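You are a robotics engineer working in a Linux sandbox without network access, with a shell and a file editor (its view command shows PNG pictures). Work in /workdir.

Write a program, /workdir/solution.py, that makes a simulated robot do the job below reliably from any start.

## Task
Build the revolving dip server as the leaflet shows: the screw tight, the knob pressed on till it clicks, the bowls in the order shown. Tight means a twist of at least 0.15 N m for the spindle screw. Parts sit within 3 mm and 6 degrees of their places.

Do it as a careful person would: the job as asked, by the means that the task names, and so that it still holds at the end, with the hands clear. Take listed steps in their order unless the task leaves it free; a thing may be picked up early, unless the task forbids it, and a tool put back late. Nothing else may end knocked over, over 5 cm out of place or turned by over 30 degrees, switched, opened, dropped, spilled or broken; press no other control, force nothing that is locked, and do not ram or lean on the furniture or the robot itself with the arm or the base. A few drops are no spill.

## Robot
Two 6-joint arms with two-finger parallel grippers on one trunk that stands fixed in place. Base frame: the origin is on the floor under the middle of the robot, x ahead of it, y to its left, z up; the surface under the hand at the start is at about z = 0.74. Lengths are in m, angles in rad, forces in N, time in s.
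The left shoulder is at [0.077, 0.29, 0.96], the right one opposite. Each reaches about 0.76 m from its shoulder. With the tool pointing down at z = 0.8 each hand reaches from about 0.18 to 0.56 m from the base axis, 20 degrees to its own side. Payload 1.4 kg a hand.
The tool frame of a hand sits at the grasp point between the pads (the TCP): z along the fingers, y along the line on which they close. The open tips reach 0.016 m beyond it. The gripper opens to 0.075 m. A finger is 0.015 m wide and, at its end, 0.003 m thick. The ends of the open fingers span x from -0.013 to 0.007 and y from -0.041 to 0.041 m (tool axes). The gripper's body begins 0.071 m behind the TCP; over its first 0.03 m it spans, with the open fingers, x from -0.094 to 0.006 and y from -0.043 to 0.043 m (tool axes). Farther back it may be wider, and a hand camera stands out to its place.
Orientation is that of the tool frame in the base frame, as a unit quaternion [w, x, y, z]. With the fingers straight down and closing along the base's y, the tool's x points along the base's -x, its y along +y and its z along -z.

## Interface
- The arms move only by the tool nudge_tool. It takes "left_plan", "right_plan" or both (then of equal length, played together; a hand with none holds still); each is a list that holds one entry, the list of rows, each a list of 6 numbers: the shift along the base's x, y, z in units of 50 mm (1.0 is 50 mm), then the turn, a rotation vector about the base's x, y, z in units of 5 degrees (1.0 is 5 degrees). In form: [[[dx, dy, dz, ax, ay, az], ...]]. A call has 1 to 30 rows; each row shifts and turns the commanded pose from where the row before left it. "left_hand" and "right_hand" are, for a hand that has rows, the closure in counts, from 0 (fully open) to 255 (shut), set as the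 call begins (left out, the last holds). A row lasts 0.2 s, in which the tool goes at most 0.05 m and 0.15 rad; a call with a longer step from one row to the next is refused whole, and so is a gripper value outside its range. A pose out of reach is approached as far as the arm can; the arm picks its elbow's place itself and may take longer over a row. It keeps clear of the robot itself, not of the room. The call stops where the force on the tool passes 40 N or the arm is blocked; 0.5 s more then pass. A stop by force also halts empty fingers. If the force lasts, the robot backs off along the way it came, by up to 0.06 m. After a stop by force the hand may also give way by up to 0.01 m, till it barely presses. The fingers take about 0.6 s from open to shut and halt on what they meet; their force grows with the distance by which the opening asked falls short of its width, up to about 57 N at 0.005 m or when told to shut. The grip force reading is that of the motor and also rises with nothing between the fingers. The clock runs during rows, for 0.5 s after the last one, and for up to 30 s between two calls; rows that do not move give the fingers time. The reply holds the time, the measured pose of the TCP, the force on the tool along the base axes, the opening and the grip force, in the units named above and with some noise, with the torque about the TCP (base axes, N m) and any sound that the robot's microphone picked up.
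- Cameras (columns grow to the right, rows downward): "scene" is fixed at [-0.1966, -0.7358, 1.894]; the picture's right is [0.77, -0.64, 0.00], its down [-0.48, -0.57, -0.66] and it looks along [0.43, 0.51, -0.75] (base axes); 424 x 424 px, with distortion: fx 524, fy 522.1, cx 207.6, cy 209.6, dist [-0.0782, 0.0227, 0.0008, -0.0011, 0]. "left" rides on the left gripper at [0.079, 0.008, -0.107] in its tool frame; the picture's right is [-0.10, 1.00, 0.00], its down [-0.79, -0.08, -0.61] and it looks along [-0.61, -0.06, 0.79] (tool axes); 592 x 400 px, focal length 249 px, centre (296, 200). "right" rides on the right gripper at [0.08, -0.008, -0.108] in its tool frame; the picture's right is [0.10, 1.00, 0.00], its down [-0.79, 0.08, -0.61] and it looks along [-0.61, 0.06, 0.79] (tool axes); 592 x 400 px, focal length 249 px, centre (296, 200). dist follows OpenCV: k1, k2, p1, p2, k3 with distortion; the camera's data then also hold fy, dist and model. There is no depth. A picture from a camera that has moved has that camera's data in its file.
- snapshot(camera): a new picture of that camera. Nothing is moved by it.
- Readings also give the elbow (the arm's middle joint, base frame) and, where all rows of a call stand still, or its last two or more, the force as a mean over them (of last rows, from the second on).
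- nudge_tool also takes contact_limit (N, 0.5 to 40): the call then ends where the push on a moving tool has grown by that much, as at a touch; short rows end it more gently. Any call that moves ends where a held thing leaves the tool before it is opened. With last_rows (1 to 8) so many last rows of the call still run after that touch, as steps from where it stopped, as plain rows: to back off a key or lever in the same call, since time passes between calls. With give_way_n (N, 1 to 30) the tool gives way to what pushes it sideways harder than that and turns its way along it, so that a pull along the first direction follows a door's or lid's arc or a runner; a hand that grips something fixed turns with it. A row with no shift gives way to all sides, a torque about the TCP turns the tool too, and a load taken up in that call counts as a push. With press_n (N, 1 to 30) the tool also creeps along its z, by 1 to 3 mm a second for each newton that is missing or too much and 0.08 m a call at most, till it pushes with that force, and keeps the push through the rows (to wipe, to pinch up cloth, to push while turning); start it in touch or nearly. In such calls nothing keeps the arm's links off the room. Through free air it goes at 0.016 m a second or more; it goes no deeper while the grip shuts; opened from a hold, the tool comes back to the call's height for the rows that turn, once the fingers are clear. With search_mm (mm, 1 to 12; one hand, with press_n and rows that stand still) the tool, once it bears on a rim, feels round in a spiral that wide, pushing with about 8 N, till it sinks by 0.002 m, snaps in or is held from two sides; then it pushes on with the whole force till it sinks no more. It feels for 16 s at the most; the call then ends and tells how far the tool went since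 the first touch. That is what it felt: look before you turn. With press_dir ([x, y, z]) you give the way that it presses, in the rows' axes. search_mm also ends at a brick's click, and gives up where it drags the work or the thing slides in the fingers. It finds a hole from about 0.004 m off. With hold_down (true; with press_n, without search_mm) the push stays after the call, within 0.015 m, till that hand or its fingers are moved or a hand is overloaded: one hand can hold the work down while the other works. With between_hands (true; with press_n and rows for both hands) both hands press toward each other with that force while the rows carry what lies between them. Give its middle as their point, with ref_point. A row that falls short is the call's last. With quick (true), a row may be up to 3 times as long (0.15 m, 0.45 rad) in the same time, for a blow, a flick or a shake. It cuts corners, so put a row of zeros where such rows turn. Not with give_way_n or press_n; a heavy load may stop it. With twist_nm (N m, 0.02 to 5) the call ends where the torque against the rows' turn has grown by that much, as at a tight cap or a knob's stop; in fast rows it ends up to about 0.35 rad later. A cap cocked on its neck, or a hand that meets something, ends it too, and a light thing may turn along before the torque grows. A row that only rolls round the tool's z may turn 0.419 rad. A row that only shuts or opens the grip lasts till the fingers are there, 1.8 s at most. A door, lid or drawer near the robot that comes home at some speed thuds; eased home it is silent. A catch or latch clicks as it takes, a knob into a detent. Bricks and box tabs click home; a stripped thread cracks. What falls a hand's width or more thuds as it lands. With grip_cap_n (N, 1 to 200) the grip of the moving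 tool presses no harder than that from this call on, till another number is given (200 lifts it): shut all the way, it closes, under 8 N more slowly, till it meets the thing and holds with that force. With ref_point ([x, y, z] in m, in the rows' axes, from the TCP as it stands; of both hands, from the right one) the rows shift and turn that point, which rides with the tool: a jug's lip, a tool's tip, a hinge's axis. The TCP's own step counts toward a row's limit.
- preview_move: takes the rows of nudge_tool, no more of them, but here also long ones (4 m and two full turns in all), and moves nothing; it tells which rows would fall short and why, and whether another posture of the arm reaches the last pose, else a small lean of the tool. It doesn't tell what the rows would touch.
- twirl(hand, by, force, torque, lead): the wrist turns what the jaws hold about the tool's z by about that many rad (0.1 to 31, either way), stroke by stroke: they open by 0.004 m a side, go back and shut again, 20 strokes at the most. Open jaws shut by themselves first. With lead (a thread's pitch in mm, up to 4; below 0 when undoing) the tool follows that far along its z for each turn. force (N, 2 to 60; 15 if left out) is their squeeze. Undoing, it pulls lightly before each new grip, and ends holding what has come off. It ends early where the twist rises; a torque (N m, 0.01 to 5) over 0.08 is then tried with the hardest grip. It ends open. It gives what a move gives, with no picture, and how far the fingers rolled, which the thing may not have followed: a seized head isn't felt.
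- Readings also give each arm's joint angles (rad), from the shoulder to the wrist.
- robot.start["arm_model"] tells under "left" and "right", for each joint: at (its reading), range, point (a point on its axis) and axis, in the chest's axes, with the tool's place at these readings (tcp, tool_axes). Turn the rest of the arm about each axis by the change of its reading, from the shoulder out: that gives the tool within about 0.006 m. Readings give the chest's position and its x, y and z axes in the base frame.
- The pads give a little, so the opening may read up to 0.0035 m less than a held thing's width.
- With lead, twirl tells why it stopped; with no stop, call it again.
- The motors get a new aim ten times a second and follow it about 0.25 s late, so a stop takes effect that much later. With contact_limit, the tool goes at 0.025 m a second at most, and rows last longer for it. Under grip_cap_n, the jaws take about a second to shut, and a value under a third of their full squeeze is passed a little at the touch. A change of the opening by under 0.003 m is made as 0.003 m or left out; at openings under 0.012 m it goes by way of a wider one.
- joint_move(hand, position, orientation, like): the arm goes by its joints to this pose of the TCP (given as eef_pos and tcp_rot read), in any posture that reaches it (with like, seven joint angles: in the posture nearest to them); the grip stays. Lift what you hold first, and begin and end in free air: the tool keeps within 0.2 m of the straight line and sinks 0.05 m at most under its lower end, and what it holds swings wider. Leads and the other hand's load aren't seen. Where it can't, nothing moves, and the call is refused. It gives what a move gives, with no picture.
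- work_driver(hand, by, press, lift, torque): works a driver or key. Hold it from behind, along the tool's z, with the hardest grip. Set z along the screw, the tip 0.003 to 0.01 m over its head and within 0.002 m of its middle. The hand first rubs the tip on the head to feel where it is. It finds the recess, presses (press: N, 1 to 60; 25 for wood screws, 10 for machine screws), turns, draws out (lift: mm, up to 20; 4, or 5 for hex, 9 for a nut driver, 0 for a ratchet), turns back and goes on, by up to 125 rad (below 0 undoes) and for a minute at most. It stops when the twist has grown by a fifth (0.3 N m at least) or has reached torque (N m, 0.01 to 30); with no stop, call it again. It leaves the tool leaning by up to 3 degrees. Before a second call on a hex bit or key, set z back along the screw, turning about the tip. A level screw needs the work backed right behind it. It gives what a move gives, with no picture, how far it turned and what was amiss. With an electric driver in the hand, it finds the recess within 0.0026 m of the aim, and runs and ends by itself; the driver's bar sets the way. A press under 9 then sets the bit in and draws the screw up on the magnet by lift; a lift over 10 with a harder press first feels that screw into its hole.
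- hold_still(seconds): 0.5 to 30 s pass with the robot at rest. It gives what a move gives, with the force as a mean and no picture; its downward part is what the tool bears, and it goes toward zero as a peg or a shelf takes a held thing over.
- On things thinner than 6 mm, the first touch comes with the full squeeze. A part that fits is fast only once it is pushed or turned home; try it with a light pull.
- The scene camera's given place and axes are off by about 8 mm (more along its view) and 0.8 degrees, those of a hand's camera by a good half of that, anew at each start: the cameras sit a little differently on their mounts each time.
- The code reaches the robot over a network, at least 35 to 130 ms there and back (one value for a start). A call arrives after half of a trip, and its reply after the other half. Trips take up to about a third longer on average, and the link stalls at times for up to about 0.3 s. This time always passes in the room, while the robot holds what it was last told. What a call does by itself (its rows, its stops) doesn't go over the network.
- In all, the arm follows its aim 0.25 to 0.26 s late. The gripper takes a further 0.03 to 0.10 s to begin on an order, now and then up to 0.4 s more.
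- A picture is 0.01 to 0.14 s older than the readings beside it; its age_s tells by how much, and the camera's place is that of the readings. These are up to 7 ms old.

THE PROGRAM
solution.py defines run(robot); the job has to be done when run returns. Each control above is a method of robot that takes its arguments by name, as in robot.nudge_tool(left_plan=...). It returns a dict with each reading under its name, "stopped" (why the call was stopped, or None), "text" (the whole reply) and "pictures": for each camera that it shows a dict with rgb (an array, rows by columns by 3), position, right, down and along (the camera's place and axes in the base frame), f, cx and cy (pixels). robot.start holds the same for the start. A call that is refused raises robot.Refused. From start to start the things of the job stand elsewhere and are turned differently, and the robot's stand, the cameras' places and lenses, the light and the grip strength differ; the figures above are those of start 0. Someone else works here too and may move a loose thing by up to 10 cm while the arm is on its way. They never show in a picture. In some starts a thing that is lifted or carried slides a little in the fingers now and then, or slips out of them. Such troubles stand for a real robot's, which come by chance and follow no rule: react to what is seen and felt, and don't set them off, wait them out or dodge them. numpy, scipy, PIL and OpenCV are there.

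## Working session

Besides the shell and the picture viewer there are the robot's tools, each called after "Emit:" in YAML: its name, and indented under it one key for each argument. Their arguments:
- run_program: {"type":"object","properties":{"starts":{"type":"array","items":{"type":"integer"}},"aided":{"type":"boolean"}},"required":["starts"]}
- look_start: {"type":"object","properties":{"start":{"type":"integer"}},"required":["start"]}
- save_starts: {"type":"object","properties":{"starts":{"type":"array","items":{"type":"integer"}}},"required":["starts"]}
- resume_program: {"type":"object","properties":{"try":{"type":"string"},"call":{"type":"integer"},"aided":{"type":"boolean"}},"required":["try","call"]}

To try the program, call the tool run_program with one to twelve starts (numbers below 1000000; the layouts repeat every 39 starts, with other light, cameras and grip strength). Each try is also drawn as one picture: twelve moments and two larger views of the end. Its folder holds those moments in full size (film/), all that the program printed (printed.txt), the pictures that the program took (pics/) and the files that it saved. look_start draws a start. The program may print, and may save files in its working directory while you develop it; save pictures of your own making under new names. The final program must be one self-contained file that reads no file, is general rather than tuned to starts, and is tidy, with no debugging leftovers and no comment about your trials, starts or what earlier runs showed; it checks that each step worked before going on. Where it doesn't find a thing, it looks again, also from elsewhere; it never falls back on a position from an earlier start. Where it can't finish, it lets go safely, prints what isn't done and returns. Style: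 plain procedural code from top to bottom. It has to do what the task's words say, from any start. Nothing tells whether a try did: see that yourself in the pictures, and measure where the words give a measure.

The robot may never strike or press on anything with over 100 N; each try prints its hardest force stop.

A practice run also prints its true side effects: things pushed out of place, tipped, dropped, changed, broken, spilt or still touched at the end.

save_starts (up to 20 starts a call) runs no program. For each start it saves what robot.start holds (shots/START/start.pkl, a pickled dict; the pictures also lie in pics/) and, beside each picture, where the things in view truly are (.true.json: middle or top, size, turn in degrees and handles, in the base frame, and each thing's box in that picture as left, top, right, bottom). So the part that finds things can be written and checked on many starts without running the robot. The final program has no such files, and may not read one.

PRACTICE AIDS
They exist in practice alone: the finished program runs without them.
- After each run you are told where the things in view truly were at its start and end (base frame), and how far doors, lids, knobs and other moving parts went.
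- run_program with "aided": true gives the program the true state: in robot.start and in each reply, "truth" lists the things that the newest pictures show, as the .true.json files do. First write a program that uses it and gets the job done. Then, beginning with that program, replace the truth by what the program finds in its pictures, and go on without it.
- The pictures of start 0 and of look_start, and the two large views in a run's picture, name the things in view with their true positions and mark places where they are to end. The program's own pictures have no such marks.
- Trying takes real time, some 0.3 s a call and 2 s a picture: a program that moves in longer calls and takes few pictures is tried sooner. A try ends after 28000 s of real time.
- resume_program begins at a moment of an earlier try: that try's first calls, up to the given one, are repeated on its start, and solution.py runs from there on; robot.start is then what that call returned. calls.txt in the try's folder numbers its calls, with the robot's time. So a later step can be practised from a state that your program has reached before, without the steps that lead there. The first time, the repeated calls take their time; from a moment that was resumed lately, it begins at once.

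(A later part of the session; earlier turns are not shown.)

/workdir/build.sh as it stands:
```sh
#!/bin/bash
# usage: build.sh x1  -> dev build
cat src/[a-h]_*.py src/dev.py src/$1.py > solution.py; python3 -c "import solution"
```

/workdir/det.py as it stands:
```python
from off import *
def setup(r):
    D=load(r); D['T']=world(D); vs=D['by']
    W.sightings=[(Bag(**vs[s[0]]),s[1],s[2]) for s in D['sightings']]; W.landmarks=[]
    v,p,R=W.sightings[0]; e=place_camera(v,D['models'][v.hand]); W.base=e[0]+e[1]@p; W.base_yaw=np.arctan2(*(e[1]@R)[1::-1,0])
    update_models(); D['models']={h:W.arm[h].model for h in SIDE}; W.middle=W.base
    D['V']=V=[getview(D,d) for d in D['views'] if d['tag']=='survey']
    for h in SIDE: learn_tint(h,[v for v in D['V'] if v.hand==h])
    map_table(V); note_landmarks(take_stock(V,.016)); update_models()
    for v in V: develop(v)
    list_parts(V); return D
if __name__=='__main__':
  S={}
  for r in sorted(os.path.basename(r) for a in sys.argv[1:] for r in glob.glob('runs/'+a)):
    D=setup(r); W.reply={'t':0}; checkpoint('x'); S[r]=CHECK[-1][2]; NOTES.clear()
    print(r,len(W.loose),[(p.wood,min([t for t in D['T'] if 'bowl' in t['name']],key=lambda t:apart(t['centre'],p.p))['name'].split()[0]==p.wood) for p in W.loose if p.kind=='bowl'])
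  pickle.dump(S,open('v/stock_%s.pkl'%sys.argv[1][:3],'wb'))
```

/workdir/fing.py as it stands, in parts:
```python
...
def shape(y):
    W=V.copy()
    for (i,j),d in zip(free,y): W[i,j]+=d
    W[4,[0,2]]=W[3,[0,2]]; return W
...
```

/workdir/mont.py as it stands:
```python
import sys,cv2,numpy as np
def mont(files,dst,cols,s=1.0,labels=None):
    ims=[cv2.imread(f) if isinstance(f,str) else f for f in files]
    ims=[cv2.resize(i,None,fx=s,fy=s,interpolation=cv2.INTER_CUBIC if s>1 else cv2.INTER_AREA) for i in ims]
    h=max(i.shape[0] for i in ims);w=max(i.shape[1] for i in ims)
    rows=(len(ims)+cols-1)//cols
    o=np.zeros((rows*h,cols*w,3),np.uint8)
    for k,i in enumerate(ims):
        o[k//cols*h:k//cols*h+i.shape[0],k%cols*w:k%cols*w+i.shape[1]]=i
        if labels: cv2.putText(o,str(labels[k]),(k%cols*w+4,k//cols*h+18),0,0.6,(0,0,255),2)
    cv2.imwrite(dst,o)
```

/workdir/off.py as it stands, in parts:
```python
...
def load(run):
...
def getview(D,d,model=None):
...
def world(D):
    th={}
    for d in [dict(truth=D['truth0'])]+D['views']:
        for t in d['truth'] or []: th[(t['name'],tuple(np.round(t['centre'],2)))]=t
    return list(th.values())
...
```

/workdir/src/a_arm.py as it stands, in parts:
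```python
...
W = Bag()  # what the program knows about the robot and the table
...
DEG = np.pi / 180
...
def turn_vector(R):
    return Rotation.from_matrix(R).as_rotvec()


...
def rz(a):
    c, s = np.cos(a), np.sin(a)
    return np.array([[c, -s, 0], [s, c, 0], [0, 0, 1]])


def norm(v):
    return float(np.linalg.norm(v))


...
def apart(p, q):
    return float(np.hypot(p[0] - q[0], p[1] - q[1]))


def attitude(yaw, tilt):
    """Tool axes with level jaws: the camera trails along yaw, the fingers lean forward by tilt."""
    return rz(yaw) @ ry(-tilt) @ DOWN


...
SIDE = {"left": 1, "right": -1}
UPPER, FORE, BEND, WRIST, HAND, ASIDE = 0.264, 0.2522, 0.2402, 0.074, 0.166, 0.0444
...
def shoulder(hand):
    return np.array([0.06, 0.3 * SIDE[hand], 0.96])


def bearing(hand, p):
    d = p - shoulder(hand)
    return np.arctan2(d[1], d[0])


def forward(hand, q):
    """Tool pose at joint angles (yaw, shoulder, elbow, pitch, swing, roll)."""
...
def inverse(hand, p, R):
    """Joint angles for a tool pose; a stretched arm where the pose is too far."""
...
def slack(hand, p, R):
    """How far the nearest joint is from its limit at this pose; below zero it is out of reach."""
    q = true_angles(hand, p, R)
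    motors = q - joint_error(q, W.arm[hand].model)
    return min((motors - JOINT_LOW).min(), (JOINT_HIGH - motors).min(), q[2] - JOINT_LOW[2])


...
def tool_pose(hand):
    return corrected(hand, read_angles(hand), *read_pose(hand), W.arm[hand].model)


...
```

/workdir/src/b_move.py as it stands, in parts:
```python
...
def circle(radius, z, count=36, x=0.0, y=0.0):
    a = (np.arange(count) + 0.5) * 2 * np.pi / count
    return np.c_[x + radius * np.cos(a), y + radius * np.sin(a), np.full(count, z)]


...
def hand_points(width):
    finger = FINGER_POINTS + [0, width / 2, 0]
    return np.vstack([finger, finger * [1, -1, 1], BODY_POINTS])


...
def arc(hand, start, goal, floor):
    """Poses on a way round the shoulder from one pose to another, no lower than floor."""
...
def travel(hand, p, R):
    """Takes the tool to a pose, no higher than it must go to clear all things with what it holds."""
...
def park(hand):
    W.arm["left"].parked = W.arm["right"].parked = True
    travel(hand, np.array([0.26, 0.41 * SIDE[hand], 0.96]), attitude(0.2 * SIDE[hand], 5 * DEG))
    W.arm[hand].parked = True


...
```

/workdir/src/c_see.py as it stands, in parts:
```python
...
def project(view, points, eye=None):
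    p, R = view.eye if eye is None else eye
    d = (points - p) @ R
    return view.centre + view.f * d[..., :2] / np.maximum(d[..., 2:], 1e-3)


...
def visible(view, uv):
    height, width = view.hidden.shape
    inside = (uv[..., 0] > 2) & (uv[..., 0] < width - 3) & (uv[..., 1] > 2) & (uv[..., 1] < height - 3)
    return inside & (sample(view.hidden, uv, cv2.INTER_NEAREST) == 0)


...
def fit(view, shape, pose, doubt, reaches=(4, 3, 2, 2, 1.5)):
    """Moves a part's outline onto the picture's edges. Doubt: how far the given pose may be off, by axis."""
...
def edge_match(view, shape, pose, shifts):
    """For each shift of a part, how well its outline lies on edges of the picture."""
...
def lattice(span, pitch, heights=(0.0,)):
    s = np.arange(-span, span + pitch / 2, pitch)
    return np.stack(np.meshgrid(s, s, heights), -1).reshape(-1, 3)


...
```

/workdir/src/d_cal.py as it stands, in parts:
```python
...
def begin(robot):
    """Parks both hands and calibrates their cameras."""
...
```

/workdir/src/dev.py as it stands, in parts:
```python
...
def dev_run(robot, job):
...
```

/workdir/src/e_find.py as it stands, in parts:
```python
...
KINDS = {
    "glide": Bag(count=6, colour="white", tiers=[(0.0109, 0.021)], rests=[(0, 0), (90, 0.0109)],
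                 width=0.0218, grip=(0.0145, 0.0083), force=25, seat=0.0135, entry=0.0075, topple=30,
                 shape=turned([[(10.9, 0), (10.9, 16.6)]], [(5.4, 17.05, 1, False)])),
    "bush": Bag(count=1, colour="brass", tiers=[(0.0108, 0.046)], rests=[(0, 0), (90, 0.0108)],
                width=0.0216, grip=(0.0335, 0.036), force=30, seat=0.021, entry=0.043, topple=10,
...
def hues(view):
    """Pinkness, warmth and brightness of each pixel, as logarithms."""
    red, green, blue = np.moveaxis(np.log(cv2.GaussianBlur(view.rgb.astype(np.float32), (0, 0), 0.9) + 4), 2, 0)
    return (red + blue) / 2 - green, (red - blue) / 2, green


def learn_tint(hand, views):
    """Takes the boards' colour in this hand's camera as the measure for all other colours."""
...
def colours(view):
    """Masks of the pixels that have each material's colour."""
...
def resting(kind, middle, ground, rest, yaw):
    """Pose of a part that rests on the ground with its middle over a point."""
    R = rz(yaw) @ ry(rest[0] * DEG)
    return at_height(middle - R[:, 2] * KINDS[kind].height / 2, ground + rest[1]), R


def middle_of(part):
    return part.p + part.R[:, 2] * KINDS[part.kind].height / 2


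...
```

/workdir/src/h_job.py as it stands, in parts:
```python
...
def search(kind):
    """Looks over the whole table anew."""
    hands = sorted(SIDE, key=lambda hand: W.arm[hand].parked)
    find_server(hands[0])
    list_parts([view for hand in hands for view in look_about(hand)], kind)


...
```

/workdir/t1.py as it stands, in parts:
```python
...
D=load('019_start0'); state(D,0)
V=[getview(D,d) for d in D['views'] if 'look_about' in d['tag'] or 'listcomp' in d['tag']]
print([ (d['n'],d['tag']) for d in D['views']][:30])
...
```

View /workdir/v/a.png

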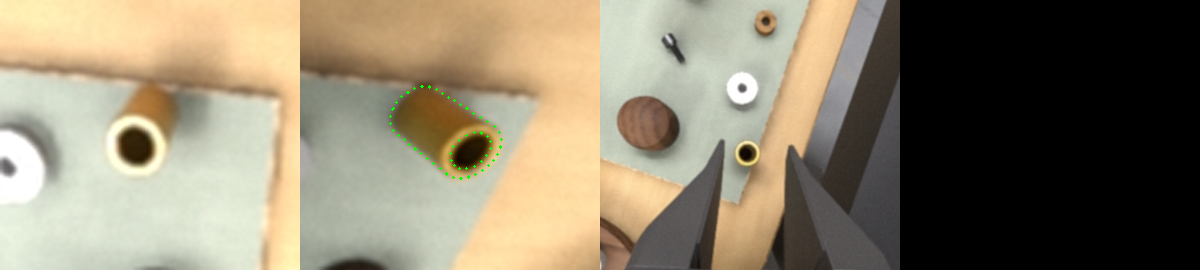

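```bash
cd /workdir && cat > t2.py <<'E'
from off import *
import det
ims=[]; 
pl=np.full((600,600,3),255,np.uint8)
def put(p,w,c):
    for a,b in zip(p,w): cv2.circle(pl,(int((a+.4)*1000),int(599-(b+.1)*600)),0,c,-1)
for r in sorted(glob.glob('runs/017*'))+glob.glob('runs/019*'):
    D=load(os.path.basename(r)); T=world(D)
    t=[x for x in T if 'bush' in x['name']][0]
    V=[getview(D,d) for d in D['views'] if (d['tag']=='survey' or 'look_about' in d['tag']) and d['n']<95 and d['hand']=='right']
    learn_tint('right',V); out=[]
    c=np.array(t['centre'])
    for v in V:
        u=project(v,c[None])
        if not visible(v,u)[0] or norm(c-v.eye[0])>1.9*(v.eye[0][2]-c[2]): continue
        ly=t['tilt']>45
        poses=[resting('bush',c,c[2]-.0108,(90,.0108),a) for a in np.arange(0,180,10)*DEG] if ly else [resting('bush',c,c[2]-.023,(0,0),0)]
        sh=lattice(.016,.001); m=np.array([edge_match(v,KINDS['bush'].shape,p,sh) for p in poses]); i,j=np.unravel_index(m.argmax(),m.shape)
        f=fit(v,KINDS['bush'].shape,(poses[i][0]+sh[j],poses[i][1]),[.003,.003,.001,.01,.01,.15],(3,2,1.5))
        mask=np.zeros(v.hidden.shape,np.uint8); cv2.fillConvexPoly(mask,cv2.convexHull(np.round(project(v,f.p+KINDS['bush'].hull@f.R.T)).astype(np.int32)),1)
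        ring=(cv2.dilate(mask,np.ones((21,21)))-cv2.dilate(mask,np.ones((7,7))))>0; mask=cv2.erode(mask,np.ones((3,3)))>0
        p,w,l=hues(v); p=p-W.arm['right'].tint[0]; w=w-W.arm['right'].tint[1]
        put(p[mask],w[mask],(0,0,255)); tb=colours(v)['table']>0; put(p[tb][::300],w[tb][::300],(0,160,0)); put(p[ring][::4],w[ring][::4],(255,0,0))
        out.append('%.2f p%.2f w%.2f b%.2f'%(f.score,np.median(p[mask]),np.median(w[mask]),colours(v)['brass'][mask].mean()))
        u=project(v,middle_of(Bag(kind='bush',p=f.p,R=f.R))[None])[0]
        ims.append(cv2.resize(cv2.getRectSubPix(np.ascontiguousarray(v.rgb[...,::-1]),(50,50),tuple(map(float,u))),None,fx=2,fy=2,interpolation=cv2.INTER_CUBIC))
    print(r[5:],W.arm['right'].tint.round(2),out)
for a in np.arange(-.4,.21,.1): cv2.line(pl,(int((a+.4)*1000),0),(int((a+.4)*1000),599),(200,200,200))
for b in np.arange(0,.9,.1): cv2.line(pl,(0,int(599-(b+.1)*600)),(599,int(599-(b+.1)*600)),(200,200,200))
mont(ims,'v/b.png',6,1.0); b=cv2.imread('v/b.png'); H=max(600,b.shape[0]); o=np.zeros((H,600+b.shape[1],3),np.uint8); o[:600,:600]=pl; o[:b.shape[0],600:]=b; cv2.imwrite('v/a.png',o)
E
python3 t2.py
```

```text
017_start13 [-0.06  0.03] ['0.85 p-0.21 w0.61 b0.82', '0.88 p-0.15 w0.52 b0.71']
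017_start17 [-0.06  0.03] ['0.76 p-0.21 w0.53 b0.92', '0.63 p-0.20 w0.49 b0.83']
017_start21 [-0.05  0.06] ['0.37 p-0.19 w0.53 b0.61', '0.48 p-0.19 w0.56 b0.66', '0.38 p-0.19 w0.56 b0.73', '0.84 p-0.16 w0.52 b0.77']
017_start27 [-0.06 -0.03] ['0.79 p-0.15 w0.46 b0.68', '0.83 p-0.20 w0.61 b0.83', '0.87 p-0.27 w0.64 b0.96']
017_start3 [-0.06  0.02] ['0.98 p-0.15 w0.44 b0.77', '0.81 p-0.27 w0.54 b0.95']
017_start30 [-0.06  0.02] ['0.57 p-0.20 w0.47 b0.97', '0.65 p-0.10 w0.36 b0.48', '0.70 p-0.12 w0.39 b0.58']
017_start31 [-0.05  0.04] ['0.45 p-0.18 w0.54 b0.70', '0.60 p-0.19 w0.57 b0.76']
017_start32 [-0.05 -0.  ] ['0.88 p-0.24 w0.57 b0.86', '0.79 p-0.25 w0.61 b0.88', '0.83 p-0.19 w0.52 b0.79', '0.82 p-0.05 w0.25 b0.23']
019_start0 [-0.06  0.03] ['0.69 p-0.04 w0.26 b0.18', '0.62 p-0.22 w0.53 b0.81']
019_start22 [-0.08  0.05] ['0.60 p-0.08 w0.27 b0.41', '0.60 p-0.21 w0.47 b0.82']
```

View /workdir/v/a.png

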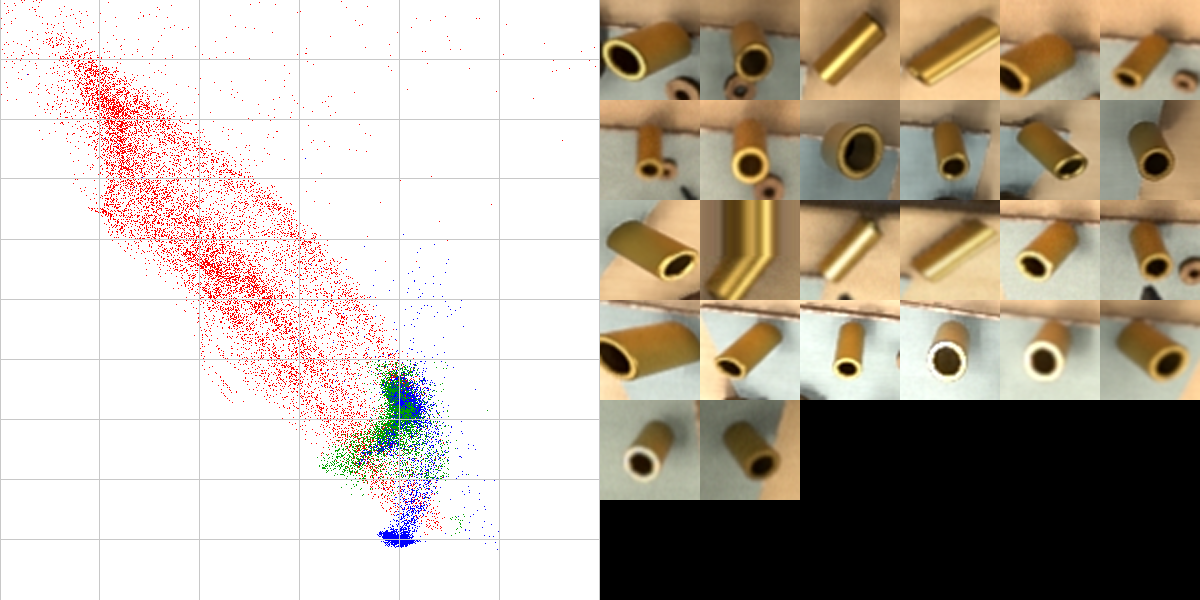

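```bash
cd /workdir && cat > src/x6.py <<'E'
def job(robot):
    begin(robot)
    rng = np.random.default_rng(1); out = []
    for hand in SIDE:
        W.ground = None
        travel(hand, np.array([0.3, 0.2 * SIDE[hand], 0.93]), attitude(0, 0))
        k = 0
        while k < 170:
            p = np.array([rng.uniform(.15, .36), SIDE[hand] * rng.uniform(-.12, .5), rng.uniform(.77, .92)])
            R = attitude(bearing(hand, p) + rng.uniform(-105, 105) * DEG, rng.uniform(-35, 65) * DEG)
            if slack(hand, p, R) < 0.03: continue
            w = p - R @ [ASIDE, 0, HAND]
            if min(np.hypot(*w[:2]), (p + hand_points(.04) @ R.T)[:, 0].min() + 0.1) > 0.27: continue
            k += 1
            way = arc(hand, tool_pose(hand), (p, R), 0)
            way = way[::max(1, len(way) // 10)] + [(p, R)]
            last, rows = W.arm[hand].command, []
            for g in way:
                g = forward(hand, inverse(hand, *g)); rows += [np.r_[g[0] - last[0], turn_vector(g[1] @ last[1].T)]]; last = g
            r = robot.r.preview_move(**{hand + '_plan': [[[float(v) for v in np.r_[r[:3] / 0.05, r[3:] / (5 * DEG)]] for r in rows]]})
            out.append((hand, p, R, len(rows), r['text']))
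        park(hand)
    pickle.dump(out, open('prev.pkl', 'wb'))
def run(robot): dev_run(robot, job)
E
./build.sh x6; python3 - <<'E'
import pickle
D=pickle.load(open('/workdir/runs/019_start0/log.pkl','rb')) if 0 else None
E
grep -n "meet\|reach" runs/019_start0/calls.txt | head -5 | cut -c1-300
```

```text
(no output)
```

Emit:
run_program:
  starts: [0]
  aided: true

```text
start 0: the program ran to its end; ended at 50 s after 356 calls; force stops 0; side effects: none; picture: runs/020_start0/film.png
truly, at the start (base frame, m): server base middle [0.364, 0.056, 0.772], turned 4.0 degrees; ball glide middle [0.228, 0.426, 0.759], turned 77.0 degrees; ball glide middle [0.268, 0.425, 0.759], turned -164.0 degrees; ball glide middle [0.246, 0.36, 0.759], turned -26.0 degrees; ball glide middle [0.377, 0.235, 0.759], turned -50.0 degrees; ball glide middle [0.331, 0.236, 0.759], turned 145.0 degrees; ball glide middle [0.522, 0.255, 0.759], turned 159.0 degrees; spindle bush middle [0.231, -0.152, 0.772], turned -57.0 degrees; server top middle [0.444, 0.44, 0.765], turned 163.0 degrees; stepped washer middle [0.255, -0.21, 0.759], turned -90.0 degrees; walnut dip bowl middle [0.415, -0.298, 0.764], turned 118.0 degrees; cherry dip bowl middle [0.536, -0.359, 0.764], turned 16.0 degrees; purpleheart dip bowl middle [0.505, -0.155, 0.764], turned -90.0 degrees; oak dip bowl middle [0.423, -0.115, 0.764], turned -136.0 degrees; padauk dip bowl middle [0.505, -0.245, 0.764], turned -90.0 degrees; spindle screw middle [0.329, -0.225, 0.754], turned -161.0 degrees
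truly, at the end (base frame, m): server base middle [0.364, 0.056, 0.772], turned 4.0 degrees; ball glide middle [0.228, 0.426, 0.759], turned 77.0 degrees; ball glide middle [0.268, 0.425, 0.759], turned -164.0 degrees; ball glide middle [0.246, 0.36, 0.759], turned -26.0 degrees; ball glide middle [0.377, 0.235, 0.759], turned -50.0 degrees; ball glide middle [0.331, 0.236, 0.759], turned 145.0 degrees; ball glide middle [0.522, 0.255, 0.759], turned 159.0 degrees; spindle bush middle [0.231, -0.152, 0.772], turned -57.0 degrees; server top middle [0.444, 0.44, 0.765], turned 163.0 degrees; stepped washer middle [0.255, -0.21, 0.759], turned -90.0 degrees; walnut dip bowl middle [0.415, -0.298, 0.764], turned 118.0 degrees; cherry dip bowl middle [0.536, -0.359, 0.764], turned 16.0 degrees; purpleheart dip bowl middle [0.505, -0.155, 0.764], turned -90.0 degrees; oak dip bowl middle [0.423, -0.115, 0.764], turned -136.0 degrees; padauk dip bowl middle [0.505, -0.245, 0.764], turned -90.0 degrees; spindle screw middle [0.329, -0.225, 0.754], turned -161.0 degrees
```

```bash
cd /workdir && cat > t3.py <<'E'
from off import *
import re,collections
o=pickle.load(open('runs/020_start0/prev.pkl','rb'))
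print(collections.Counter(re.sub(r'[-\d.]+','#',t)[:170] for *_,t in o).most_common(8))
pl=np.full((500,1000,3),255,np.uint8)
for h,p,R,n,t in o:
    bad=bool(re.search(r'\b%d\b[^.;]*body'%n,t)) or 'body' in t
    w=p-R@[ASIDE,0,HAND]; q=inverse(h,p,R); s=SIDE[h]
    cam=p+R@[.079,0,-.107]
    for k,x in enumerate((w,cam)):
        cv2.circle(pl,(int(150+x[1]*s*700+500*k),int(450-x[0]*1000)),3,(0,0,255) if bad else (0,160,0),-1)
    if bad: print(h[0],p.round(2)*[1,s,1],w.round(2)*[1,s,1],cam.round(2)*[1,s,1],q.round(1),'%.3f'%(p+hand_points(.04)@R.T)[:,0].min(),n,re.findall(r'row[s]? [^:]*',t)[:1]) if np.random.rand()<.35 else 0
for x in np.arange(0,.45,.1): cv2.line(pl,(0,int(450-x*1000)),(999,int(450-x*1000)),(200,200,200))
for k in (0,1):
    for y in np.arange(-.2,.5,.1): cv2.line(pl,(int(150+y*700+500*k),0),(int(150+y*700+500*k),499),(200,200,200) if abs(y)>.01 else (0,0,0))
cv2.imwrite('v/a.png',pl)
E
python3 t3.py
```

```text
[('every row is in reach', 215), ("left hand would fall short: row # (row #: the arm would meet the robot's body; short by # m and # rad; no clear posture reaches the last pose from here)", 17), ("left hand would fall short: row # (row #: the arm would meet the robot's body; short by # m and # rad; no clear posture reaches the last pose from here; it does with the ", 13), ("right hand would fall short: row # (row #: the arm would meet the robot's body; short by # m and # rad; no clear posture reaches the last pose from here)", 10), ("left hand would fall short: row #, #, # (row #: the arm would meet the robot's body; short by # m and # rad; no clear posture reaches the last pose from here)", 9), ("right hand would fall short: row # (row #: the arm would meet the robot's body; short by # m and # rad; no clear posture reaches the last pose from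 here; it does with the", 9), ("right hand would fall short: row #, # (row #: the arm would meet the robot's body; short by # m and # rad; no clear posture reaches the last pose from here; it does with ", 9), ("left hand would fall short: row #, # (row #: the arm would meet the robot's body; short by # m and # rad; no clear posture reaches the last pose from here)", 8)]
l [0.21 0.01 0.87] [0.08 0.01 0.98] [0.08 0.01 0.85] [-1.5  0.3  2.2  0.5  1.1  1.5] 0.051 12 ['row 11 (row 11']
l [0.18 0.18 0.9 ] [0.17 0.2  1.07] [0.13 0.28 0.97] [-0.7 -0.6  2.6  0.8 -0.1 -0.3] 0.095 12 ['row 10, 11 (row 10']
l [ 0.2  -0.07  0.81] [ 0.15 -0.06  0.97] [ 0.08 -0.04  0.85] [-1.3  0.5  2.   0.4  0.5  1. ] 0.048 13 ['row 12 (row 12']
l [0.18 0.11 0.83] [0.19 0.11 1.  ] [0.09 0.15 0.92] [-1.  -0.   2.5  0.6  0.1  0.6] 0.055 8 ['row 7 (row 7']
l [ 0.23 -0.05  0.8 ] [ 0.21 -0.1   0.96] [0.25 0.02 0.91] [-1.2  0.8  1.5  0.9  0.  -0.7] 0.144 19 ['row 17, 18 (row 17']
l [0.17 0.1  0.78] [0.23 0.06 0.94] [0.13 0.14 0.9 ] [-1.   0.4  2.2  0.7 -0.   0.3] 0.099 9 ['row 7, 8 (row 7']
l [0.19 0.27 0.8 ] [0.19 0.27 0.97] [0.15 0.36 0.88] [-0.3 -0.4  2.9  0.5 -0.2 -0.9] 0.120 13 ['row 10, 11, 12 (row 10']
l [ 0.31 -0.07  0.79] [ 0.25 -0.07  0.95] [ 0.18 -0.06  0.83] [-1.1  0.7  1.8  0.4  0.5  0.9] 0.149 13 ['row 12 (row 12']
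l [0.15 0.17 0.86] [0.15 0.17 1.03] [0.06 0.13 0.94] [-0.9 -0.4  2.6  0.9  0.3  1.4] 0.026 8 ['row 6, 7 (row 6']
l [0.19 0.11 0.77] [ 0.23 -0.01  0.89] [0.19 0.12 0.9 ] [-1.1  0.8  1.8  1.1  0.1 -0.1] 0.153 14 ['row 12, 13 (row 12']
l [0.2  0.01 0.82] [0.19 0.01 0.99] [0.28 0.08 0.91] [-1.1  0.3  2.1  0.7 -0.2 -1.3] 0.107 13 ['row 11, 12, 13 (row 11']
l [0.32 0.05 0.8 ] [0.2  0.03 0.92] [0.19 0.03 0.79] [-1.1  0.4  2.4 -0.2  1.   0.9] 0.164 12 ['row 9, 10, 11 (row 9']
l [0.17 0.2  0.77] [0.11 0.09 0.89] [0.17 0.21 0.91] [-1.3  0.5  2.5  0.6  0.3 -0.6] 0.056 11 ['row 8, 9, 10, 11 (row 8']
l [0.23 0.24 0.78] [0.22 0.25 0.95] [0.13 0.29 0.86] [-0.3 -0.1  2.8  0.1 -0.1 -0.2] 0.101 8 ['row 7 (row 7']
l [0.25 0.48 0.79] [0.23 0.44 0.96] [0.18 0.38 0.85] [ 0.7  0.   2.7 -0.1  0.1  0.2] 0.146 12 ['row 11 (row 11']
l [0.18 0.38 0.8 ] [0.25 0.41 0.96] [0.13 0.35 0.92] [ 0.5  0.2  2.5  0.7  0.  -0.1] 0.102 11 ['row 10 (row 10']
l [0.16 0.08 0.87] [0.16 0.1  1.04] [0.18 0.19 0.93] [-1.1 -0.2  2.5  0.5 -0.3 -0.6] 0.097 18 ['row 15, 16, 17 (row 15']
l [ 0.17 -0.09  0.77] [ 0.1  -0.11  0.93] [ 0.22 -0.06  0.89] [-1.5  0.8  1.6  0.8  0.2 -1.3] 0.041 14 ['row 10, 11, 12, 13, 14 (row 10']
l [0.17 0.04 0.82] [0.16 0.03 0.99] [0.24 0.11 0.9 ] [-1.2  0.2  2.2  0.6 -0.2 -1.2] 0.075 12 ['row 9, 10, 11, 12 (row 9']
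l [0.17 0.45 0.79] [0.18 0.4  0.96] [0.2  0.33 0.85] [ 0.7 -0.2  2.8  0.2  0.5  1. ] 0.117 19 ['row 15, 16, 17, 18 (row 15']
l [ 0.19 -0.06  0.78] [ 0.15 -0.03  0.94] [0.09 0.01 0.83] [-1.3  0.5  2.2  0.1  0.3  0.6] 0.057 13 ['row 11, 12 (row 11']
l [0.18 0.03 0.83] [0.21 0.01 1.  ] [0.12 0.09 0.94] [-1.1  0.4  2.   0.8  0.   0.4] 0.087 10 ['row 9 (row 9']
r [ 0.26 -0.08  0.8 ] [ 0.2  -0.06  0.96] [ 0.14 -0.03  0.84] [ 1.2  0.5  2.   0.2 -0.4 -0.7] 0.110 13 ['row 11, 12 (row 11']
r [0.16 0.48 0.77] [0.14 0.49 0.95] [0.25 0.45 0.86] [-1.2  0.1  2.6  0.4 -0.2 -1.6] 0.059 14 ['row 11, 12, 13, 14 (row 11']
r [0.17 0.08 0.79] [0.1  0.12 0.94] [0.06 0.14 0.82] [ 1.3 -0.   2.8 -0.2 -0.5 -0.7] 0.024 10 ['row 7, 8, 9 (row 7']
r [ 0.2  -0.07  0.81] [ 0.2  -0.12  0.97] [0.2  0.01 0.92] [ 1.2  0.8  1.4  1.  -0.   0.3] 0.152 16 ['row 15 (row 15']
r [ 0.16 -0.11  0.83] [ 0.16 -0.11  1.  ] [ 0.06 -0.09  0.91] [ 1.3  0.7  1.5  0.8 -0.2 -1.1] 0.021 16 ['row 14, 15 (row 14']
r [0.21 0.31 0.81] [0.24 0.21 0.95] [0.2  0.34 0.94] [ 0.5  0.2  2.6  0.7 -0.3  0.8] 0.163 14 ['row 13 (row 13']
r [ 0.3  -0.05  0.82] [ 0.18 -0.03  0.94] [ 0.17 -0.03  0.8 ] [ 1.2  0.5  2.2 -0.2 -0.8 -0.7] 0.143 12 ['row 9, 10, 11 (row 9']
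r [ 0.19 -0.05  0.86] [ 0.24 -0.01  1.02] [0.28 0.04 0.9 ] [1.  0.4 1.9 0.6 0.6 1.2] 0.132 12 ['row 12 (row 12']
r [ 0.16 -0.06  0.82] [ 0.28 -0.04  0.94] [ 0.15 -0.06  0.95] [ 1.   0.8  1.6  1.   0.5 -1.1] 0.122 14 ['row 12, 13 (row 12']
r [0.17 0.42 0.81] [0.06 0.43 0.94] [0.04 0.43 0.8 ] [-1.6 -0.   2.8  0.5  1.   1.8] 0.015 13 ['row 9, 10, 11, 12 (row 9']
r [0.19 0.29 0.84] [0.28 0.34 0.97] [0.16 0.27 0.97] [-0.2  0.2  2.4  0.9  0.1 -0.3] 0.139 9 ['row 8 (row 8']
r [0.18 0.11 0.86] [0.18 0.1  1.03] [0.17 0.21 0.95] [ 1.  -0.1  2.4  0.7  0.1  0.4] 0.123 15 ['row 12, 13, 14 (row 12']
r [0.15 0.19 0.87] [0.24 0.23 1.02] [0.12 0.17 1.  ] [ 0.4 -0.1  2.5  1.   0.2 -0.8] 0.089 8 ['row 7 (row 7']
r [ 0.17 -0.05  0.84] [ 0.26 -0.08  0.98] [ 0.14 -0.03  0.97] [ 1.1  0.8  1.3  1.3  0.2 -0.7] 0.109 13 ['row 12 (row 12']
r [ 0.26 -0.    0.78] [0.19 0.09 0.91] [0.18 0.11 0.77] [ 1.   0.5  2.8 -1.1 -0.  -0. ] 0.150 15 ['row 12, 13, 14 (row 12']
r [0.19 0.24 0.82] [0.17 0.2  0.99] [0.13 0.14 0.88] [ 0.7 -0.3  2.7  0.7 -0.5 -1.7] 0.095 12 ['row 10, 11 (row 10']
```

View /workdir/v/a.png

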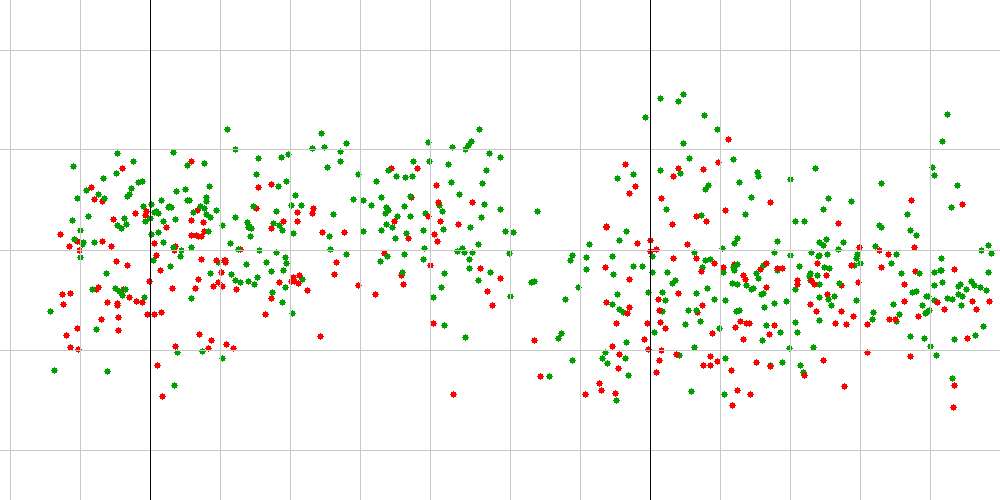

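```bash
cd /workdir && cat > t3.py <<'E'
from off import *
import re,collections,itertools
o=pickle.load(open('runs/020_start0/prev.pkl','rb'))
S=[]
for h,p,R,n,t in o:
    rows=[int(x) for x in re.findall(r'\d+',(re.findall(r'short: row ([\d, ]+)',t) or [''])[0])]
    bad=(n-1 in rows or n in rows)
    if rows and not bad: continue
    q=inverse(h,p,R); pl=rz(q[0]); fore=q[1]+q[2]-BEND
    el=shoulder(h)+pl@[.02+UPPER*np.sin(q[1]),0,UPPER*np.cos(q[1])]; wr=el+pl@[FORE*np.sin(fore),0,FORE*np.cos(fore)]
    w=p-R@[ASIDE,0,HAND]
    sh=re.findall(r'short by ([\d.]+) m',t)
    S.append(Bag(h=h,bad=bad,p=p,R=R,q=q,el=el,wr=wr,w=w,body=p+hand_points(.075)@R.T,short=float(sh[0]) if sh else 0,t=t))
bad=np.array([s.bad for s in S]); print(len(S),bad.sum())
def best(name,f):
    v=np.array([f(s) for s in S]); 
    g=np.sort(v[~bad]); th=g[1]
    return ((v<th)&bad).sum(),name,round(th,3),v<th
C=[]
for z0,z1 in itertools.product((.7,.8,.84,.87,.9),(.9,.93,.96,1.0,1.1)):
    if z1>z0:
      for ym in (.1,.2,.3,.4,.6):
        C.append(best('box %s %s %s'%(z0,z1,ym),lambda s:np.linalg.norm(np.c_[s.body[:,0],np.maximum(0,np.maximum(z0-s.body[:,2],s.body[:,2]-z1)),np.maximum(0,abs(s.body[:,1])-ym)]-[.0,0,0],axis=1).min() if 0 else np.linalg.norm(np.c_[np.maximum(s.body[:,0]-.0,0),3*np.maximum(0,np.maximum(z0-s.body[:,2],s.body[:,2]-z1)),3*np.maximum(0,abs(s.body[:,1])-ym)],axis=1).min()))
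for x0 in (-.2,-.1,0,.05):
    C.append(best('wr %s'%x0,lambda s:apart(s.wr,[x0,0]))); C.append(best('w %s'%x0,lambda s:apart(s.w,[x0,0])))
    C.append(best('hand %s'%x0,lambda s:np.hypot(s.body[:,0]-x0,s.body[:,1]).min()))
    C.append(best('fore %s'%x0,lambda s:min(apart(x,[x0,0]) for x in np.linspace(s.el,s.wr,8))))
C.append(best('own',lambda s:np.hypot(*(s.body-shoulder(s.h))[:,:2].T).min()))
C.append(best('own3',lambda s:np.linalg.norm(s.body-shoulder(s.h),axis=1).min()))
C.append(best('q0',lambda s:s.q[0]*SIDE[s.h])); C.append(best('q2',lambda s:-s.q[2])); C.append(best('q3',lambda s:s.q[3]))
left=bad.copy()
for k in range(6):
    c=max(C,key=lambda c:(c[3]&left).sum()); print(c[1],c[2],(c[3]&left).sum()); left&=~c[3]
print(left.sum())
for s,l in zip(S,left):
    if l: print(s.h[0],s.p.round(2)*[1,SIDE[s.h],1],s.w.round(2)*[1,SIDE[s.h],1],s.q.round(1),s.body[s.body[:,0].argmin()].round(3)*[1,SIDE[s.h],1],s.short)
E
python3 t3.py
```

```text
339 124
own 0.047 10
q3 -0.362 7
box 0.7 0.9 0.6 0.025 5
own3 0.056 3
q2 -2.846 2
w -0.1 0.188 1
96
l [0.16 0.39 0.79] [0.22 0.41 0.96] [ 0.6  0.   2.6  0.5  0.  -0.3] [0.062 0.372 0.921] 0.022
l [ 0.2  -0.07  0.81] [ 0.15 -0.06  0.97] [-1.3  0.5  2.   0.4  0.5  1. ] [ 0.048 -0.045  0.845] 0.029
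l [0.18 0.11 0.83] [0.19 0.11 1.  ] [-1.  -0.   2.5  0.6  0.1  0.6] [0.055 0.157 0.931] 0.017
l [ 0.23 -0.05  0.8 ] [ 0.21 -0.1   0.96] [-1.2  0.8  1.5  0.9  0.  -0.7] [ 0.144 -0.134  0.914] 0.007
l [0.17 0.18 0.8 ] [0.17 0.18 0.97] [-0.8 -0.2  2.8  0.5 -0.3 -1.4] [0.083 0.147 0.89 ] 0.01
l [0.17 0.1  0.78] [0.23 0.06 0.94] [-1.   0.4  2.2  0.7 -0.   0.3] [0.099 0.137 0.918] 0.004
l [0.21 0.06 0.78] [0.16 0.07 0.95] [-1.2  0.2  2.5  0.1  0.4  1. ] [0.051 0.073 0.834] 0.031
l [ 0.23 -0.11  0.78] [ 0.22 -0.13  0.95] [-1.2  0.9  1.4  0.8 -0.1 -1. ] [ 0.138 -0.149  0.873] 0.043
l [0.18 0.12 0.82] [0.2  0.13 0.99] [-0.9  0.   2.5  0.6  0.1  1.3] [0.06  0.081 0.927] 0.017
l [0.17 0.45 0.86] [0.26 0.41 1.  ] [ 0.5  0.1  2.4  0.9  0.3 -0.9] [0.114 0.471 0.997] 0.026
l [ 0.18 -0.11  0.78] [ 0.15 -0.12  0.95] [-1.4  0.8  1.4  1.   0.5  1.8] [ 0.04  -0.162  0.83 ] 0.031
l [0.2  0.08 0.85] [0.2  0.04 1.02] [-1.1  0.2  2.1  0.8 -0.  -0.3] [0.128 0.073 0.913] 0.015
l [0.18 0.45 0.79] [0.17 0.5  0.96] [ 1.1  0.2  2.5  0.5 -0.   0.7] [0.111 0.538 0.907] 0.012
l [ 0.17 -0.08  0.78] [ 0.16 -0.08  0.96] [-1.3  0.6  1.8  0.6  0.3  1.2] [ 0.026 -0.075  0.867] 0.033
l [0.18 0.21 0.85] [0.24 0.15 1.  ] [-0.7  0.1  2.3  0.9  0.  -0. ] [0.112 0.232 0.993] 0.019
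l [0.2  0.33 0.84] [0.21 0.37 1.01] [ 0.4 -0.3  2.6  0.8  0.   0.8] [0.132 0.343 0.904] 0.011
l [0.18 0.1  0.78] [0.22 0.08 0.95] [-1.   0.3  2.3  0.5  0.   0.5] [0.08  0.14  0.899] 0.02
l [ 0.23 -0.05  0.85] [ 0.12 -0.04  0.98] [-1.4  0.4  2.   0.4  0.9  1.2] [ 0.066 -0.052  0.83 ] 0.032
l [ 0.23 -0.02  0.78] [ 0.13 -0.04  0.92] [-1.4  0.7  1.9  0.7  0.9  1.7] [ 0.074 -0.054  0.769] 0.025
l [ 0.31 -0.07  0.79] [ 0.25 -0.07  0.95] [-1.1  0.7  1.8  0.4  0.5  0.9] [ 0.149 -0.069  0.825] 0.026
l [0.15 0.17 0.86] [0.15 0.17 1.03] [-0.9 -0.4  2.6  0.9  0.3  1.4] [0.026 0.117 0.945] 0.009
l [0.18 0.38 0.86] [0.13 0.4  1.02] [ 1.  -0.5  2.7  0.9 -0.6 -1.4] [0.032 0.441 0.897] 0.008
l [ 0.16 -0.05  0.85] [ 0.12 -0.1   1.01] [-1.4  0.6  1.5  1.   0.1 -0.8] [ 0.053 -0.113  0.956] 0.033
l [0.19 0.11 0.77] [ 0.23 -0.01  0.89] [-1.1  0.8  1.8  1.1  0.1 -0.1] [0.137 0.059 0.829] 0.013
l [0.2  0.01 0.82] [0.19 0.01 0.99] [-1.1  0.3  2.1  0.7 -0.2 -1.3] [0.107 0.002 0.903] 0.007
l [0.17 0.01 0.83] [0.22 0.02 0.99] [-1.   0.4  2.   0.7 -0.   1.2] [ 0.069 -0.     0.951] 0.007
l [ 0.2  -0.05  0.78] [ 0.13 -0.07  0.93] [-1.4  0.7  1.8  0.6  0.2 -1.5] [ 0.074 -0.034  0.872] 0.007
l [0.32 0.05 0.8 ] [0.2  0.03 0.92] [-1.1  0.4  2.4 -0.2  1.   0.9] [0.164 0.038 0.767] 0.016
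l [ 0.19 -0.04  0.83] [ 0.21 -0.07  1.  ] [-1.2  0.6  1.7  0.8  0.   0.1] [0.128 0.051 0.947] 0.024
l [0.22 0.02 0.8 ] [ 0.24 -0.02  0.97] [-1.1  0.6  1.9  0.7  0.  -0.1] [ 0.154 -0.001  0.862] 0.008
l [0.17 0.2  0.77] [0.11 0.09 0.89] [-1.3  0.5  2.5  0.6  0.3 -0.6] [0.056 0.092 0.823] 0.021
l [0.21 0.12 0.77] [0.17 0.07 0.94] [-1.1  0.3  2.4  0.5  0.1 -1.1] [0.101 0.06  0.884] 0.011
l [0.19 0.06 0.85] [0.19 0.11 1.02] [-1.  -0.1  2.5  0.3 -0.2 -0.4] [0.124 0.089 0.903] 0.014
l [ 0.19 -0.06  0.78] [ 0.16 -0.04  0.95] [-1.3  0.5  2.1  0.1  0.2  0.5] [0.067 0.017 0.84 ] 0.025
l [0.17 0.03 0.78] [0.24 0.07 0.93] [-0.9  0.4  2.2  0.5 -0.2  1.5] [ 0.099 -0.011  0.918] 0.024
l [0.15 0.01 0.86] [0.1  0.08 1.  ] [-1.4 -0.2  2.7 -0.2  0.3  0.3] [0.048 0.125 0.867] 0.023
l [0.17 0.11 0.83] [0.19 0.07 1.  ] [-1.   0.1  2.3  0.7  0.   0. ] [0.096 0.184 0.95 ] 0.02
l [0.25 0.48 0.79] [0.23 0.44 0.96] [ 0.7  0.   2.7 -0.1  0.1  0.2] [0.146 0.372 0.846] 0.023
l [0.18 0.38 0.8 ] [0.25 0.41 0.96] [ 0.5  0.2  2.5  0.7  0.  -0.1] [0.102 0.345 0.942] 0.012
l [0.16 0.08 0.87] [0.16 0.1  1.04] [-1.1 -0.2  2.5  0.5 -0.3 -0.6] [0.097 0.031 0.981] 0.005
l [ 0.17 -0.09  0.77] [ 0.1  -0.11  0.93] [-1.5  0.8  1.6  0.8  0.2 -1.3] [ 0.041 -0.085  0.877] 0.022
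l [0.16 0.25 0.86] [0.27 0.17 0.97] [-0.6  0.3  2.3  1.1  0.  -0.1] [0.126 0.225 0.846] 0.019
l [ 0.26 -0.04  0.77] [ 0.15 -0.05  0.9 ] [-1.3  0.7  2.1  0.1  0.9  1.2] [ 0.098 -0.04   0.747] 0.018
l [0.16 0.14 0.84] [0.26 0.15 0.97] [-0.6  0.2  2.3  0.9 -0.3  0.8] [0.102 0.133 0.969] 0.026
l [0.24 0.01 0.84] [ 0.14 -0.    0.98] [-1.3  0.3  2.1  0.5  0.9  1.4] [ 0.081 -0.005  0.825] 0.005
l [0.17 0.04 0.82] [0.16 0.03 0.99] [-1.2  0.2  2.2  0.6 -0.2 -1.2] [0.075 0.016 0.898] 0.004
l [ 0.17 -0.11  0.86] [ 0.23 -0.05  1.01] [-1.1  0.5  1.8  0.6 -0.7 -1.2] [ 0.117 -0.092  0.974] 0.013
l [0.16 0.02 0.86] [0.14 0.01 1.03] [-1.3  0.2  2.1  0.8 -0.1 -1.3] [0.054 0.013 0.94 ] 0.013
l [0.17 0.45 0.79] [0.18 0.4  0.96] [ 0.7 -0.2  2.8  0.2  0.5  1. ] [0.116 0.397 0.844] 0.012
l [0.18 0.13 0.84] [0.29 0.06 0.96] [-0.8  0.6  1.9  1.2 -0.1  0.2] [0.149 0.125 0.972] 0.016
l [0.19 0.18 0.83] [0.19 0.11 0.98] [-1.   0.1  2.4  0.8  0.1 -0.6] [0.12  0.177 0.889] 0.007
l [0.17 0.34 0.87] [0.22 0.28 1.02] [-0.1 -0.3  2.6  1.   0.2 -0.7] [0.106 0.383 1.008] 0.008
l [ 0.19 -0.06  0.78] [ 0.15 -0.03  0.94] [-1.3  0.5  2.2  0.1  0.3  0.6] [0.057 0.011 0.828] 0.033
l [0.18 0.03 0.83] [0.21 0.01 1.  ] [-1.1  0.4  2.   0.8  0.   0.4] [0.087 0.089 0.95 ] 0.029
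r [0.2  0.31 0.86] [0.17 0.36 1.02] [-0.5 -0.5  2.7  0.9  0.6  1.5] [0.11  0.432 0.906] 0.004
r [0.31 0.13 0.79] [0.21 0.06 0.91] [ 1.   0.5  2.3  0.5 -1.  -1.7] [0.176 0.057 0.764] 0.006
r [ 0.26 -0.08  0.8 ] [ 0.2  -0.06  0.96] [ 1.2  0.5  2.   0.2 -0.4 -0.7] [ 0.11  -0.024  0.829] 0.019
r [0.28 0.21 0.8 ] [0.23 0.19 0.96] [ 0.6 -0.   2.7  0.1 -0.5 -0.8] [0.129 0.163 0.836] 0.016
r [0.2  0.29 0.8 ] [0.23 0.35 0.96] [-0.3 -0.   2.7  0.6  0.1 -0.8] [0.138 0.228 0.936] 0.003
r [ 0.17 -0.05  0.79] [ 0.1  -0.1   0.93] [ 1.5  0.8  1.6  0.9 -0.2  1. ] [ 0.04  -0.086  0.874] 0.006
r [0.16 0.48 0.77] [0.14 0.49 0.95] [-1.2  0.1  2.6  0.4 -0.2 -1.6] [0.059 0.474 0.856] 0.021
r [0.22 0.02 0.78] [ 0.2 -0.1  0.9] [ 1.2  1.   1.3  1.3 -0.3  0.5] [ 0.147 -0.111  0.83 ] 0.006
r [ 0.18 -0.07  0.83] [ 0.16 -0.07  1.  ] [ 1.3  0.5  1.7  0.8 -0.3 -1.3] [ 0.033 -0.08   0.905] 0.005
r [0.22 0.07 0.81] [0.21 0.07 0.99] [1.  0.2 2.2 0.7 0.2 1.7] [0.125 0.078 0.9  ] 0.009
r [0.2  0.44 0.86] [0.18 0.47 1.03] [-1.  -0.1  2.4  0.8 -0.1 -1.2] [0.107 0.492 0.945] 0.008
r [0.15 0.11 0.87] [0.17 0.1  1.04] [ 1.1 -0.1  2.4  0.7 -0.1 -0.3] [0.052 0.172 0.974] 0.021
r [ 0.15 -0.1   0.78] [ 0.11 -0.12  0.95] [1.4 0.8 1.6 0.8 0.  1.2] [ 0.042 -0.1    0.861] 0.014
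r [ 0.2  -0.07  0.81] [ 0.2  -0.12  0.97] [ 1.2  0.8  1.4  1.  -0.   0.3] [ 0.135 -0.064  0.87 ] 0.027
r [ 0.16 -0.11  0.83] [ 0.16 -0.11  1.  ] [ 1.3  0.7  1.5  0.8 -0.2 -1.1] [ 0.021 -0.093  0.912] 0.005
r [0.18 0.22 0.83] [0.17 0.21 1.  ] [ 0.7 -0.3  2.7  0.8 -0.3 -1.8] [0.092 0.11  0.903] 0.006
r [0.21 0.31 0.81] [0.24 0.21 0.95] [ 0.5  0.2  2.6  0.7 -0.3  0.8] [0.147 0.272 0.87 ] 0.012
r [0.17 0.17 0.87] [0.17 0.21 1.03] [ 0.6 -0.5  2.7  0.7  0.5  1. ] [0.106 0.213 0.918] 0.009
r [0.26 0.08 0.8 ] [0.18 0.02 0.94] [ 1.2  0.5  2.1  0.6 -0.4  1.3] [0.123 0.035 0.88 ] 0.014
r [ 0.3  -0.05  0.82] [ 0.18 -0.03  0.94] [ 1.2  0.5  2.2 -0.2 -0.8 -0.7] [ 0.143 -0.033  0.784] 0.015
r [0.18 0.44 0.8 ] [0.25 0.37 0.94] [-0.4  0.2  2.6  0.6 -0.3  1. ] [0.122 0.456 0.927] 0.023
r [ 0.19 -0.05  0.86] [ 0.24 -0.01  1.02] [1.  0.4 1.9 0.6 0.6 1.2] [ 0.132 -0.049  0.97 ] 0.015
r [ 0.16 -0.06  0.82] [ 0.28 -0.04  0.94] [ 1.   0.8  1.6  1.   0.5 -1.1] [ 0.122 -0.059  0.96 ] 0.006
r [0.32 0.11 0.82] [0.21 0.07 0.96] [ 1.   0.2  2.4  0.1 -0.9 -1.1] [0.163 0.066 0.803] 0.013
r [0.19 0.29 0.84] [0.28 0.34 0.97] [-0.2  0.2  2.4  0.9  0.1 -0.3] [0.139 0.267 0.97 ] 0.01
r [0.27 0.42 0.78] [0.23 0.4  0.95] [-0.5  0.   2.8 -0.2  0.   0. ] [0.132 0.356 0.831] 0.004
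r [0.15 0.46 0.78] [0.25 0.46 0.93] [-0.7  0.4  2.4  0.6 -0.2  0.6] [0.086 0.46  0.912] 0.021
r [ 0.2  -0.03  0.79] [ 0.16 -0.13  0.92] [ 1.3  1.   1.3  1.2 -0.2  0.6] [ 0.098 -0.134  0.858] 0.005
r [0.27 0.44 0.81] [0.16 0.48 0.93] [-1.1  0.1  2.7 -0.   1.   1.2] [0.121 0.486 0.775] 0.022
r [ 0.17 -0.    0.8 ] [ 0.19 -0.05  0.96] [ 1.2  0.6  1.8  0.8  0.  -0.1] [ 0.104 -0.025  0.859] 0.006
r [0.18 0.11 0.86] [0.18 0.1  1.03] [ 1.  -0.1  2.4  0.7  0.1  0.4] [0.107 0.124 0.92 ] 0.008
r [0.17 0.25 0.9 ] [0.17 0.21 1.07] [ 0.7 -0.5  2.5  1.1  0.   1. ] [0.106 0.265 0.966] 0.006
r [0.15 0.19 0.87] [0.24 0.23 1.02] [ 0.4 -0.1  2.5  1.   0.2 -0.8] [0.089 0.166 0.999] 0.015
r [ 0.17 -0.05  0.84] [ 0.26 -0.08  0.98] [ 1.1  0.8  1.3  1.3  0.2 -0.7] [ 0.109 -0.029  0.974] 0.026
r [0.27 0.06 0.77] [0.21 0.07 0.93] [ 1.   0.3  2.4 -0.  -0.5 -0.8] [0.112 0.069 0.81 ] 0.017
r [0.19 0.14 0.82] [0.16 0.12 0.99] [ 1.1 -0.   2.6  0.6 -0.5 -1.5] [0.052 0.079 0.876] 0.018
r [0.15 0.05 0.81] [0.16 0.09 0.97] [1.1 0.  2.6 0.1 0.3 0.7] [0.09  0.012 0.911] 0.006
r [0.27 0.21 0.78] [0.22 0.17 0.94] [ 0.7  0.1  2.7  0.1 -0.6 -1.2] [0.138 0.139 0.812] 0.014
r [0.18 0.4  0.82] [0.28 0.38 0.95] [-0.4  0.3  2.4  0.8 -0.2  0.5] [0.121 0.407 0.949] 0.006
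r [ 0.18 -0.02  0.84] [ 0.25 -0.08  0.98] [ 1.1  0.8  1.4  1.3  0.1 -0.3] [0.124 0.008 0.961] 0.024
r [0.18 0.   0.85] [ 0.17 -0.    1.02] [1.2 0.3 2.  0.8 0.2 1.6] [0.086 0.022 0.927] 0.018
r [0.19 0.24 0.82] [0.17 0.2  0.99] [ 0.7 -0.3  2.7  0.7 -0.5 -1.7] [0.095 0.129 0.878] 0.011
```

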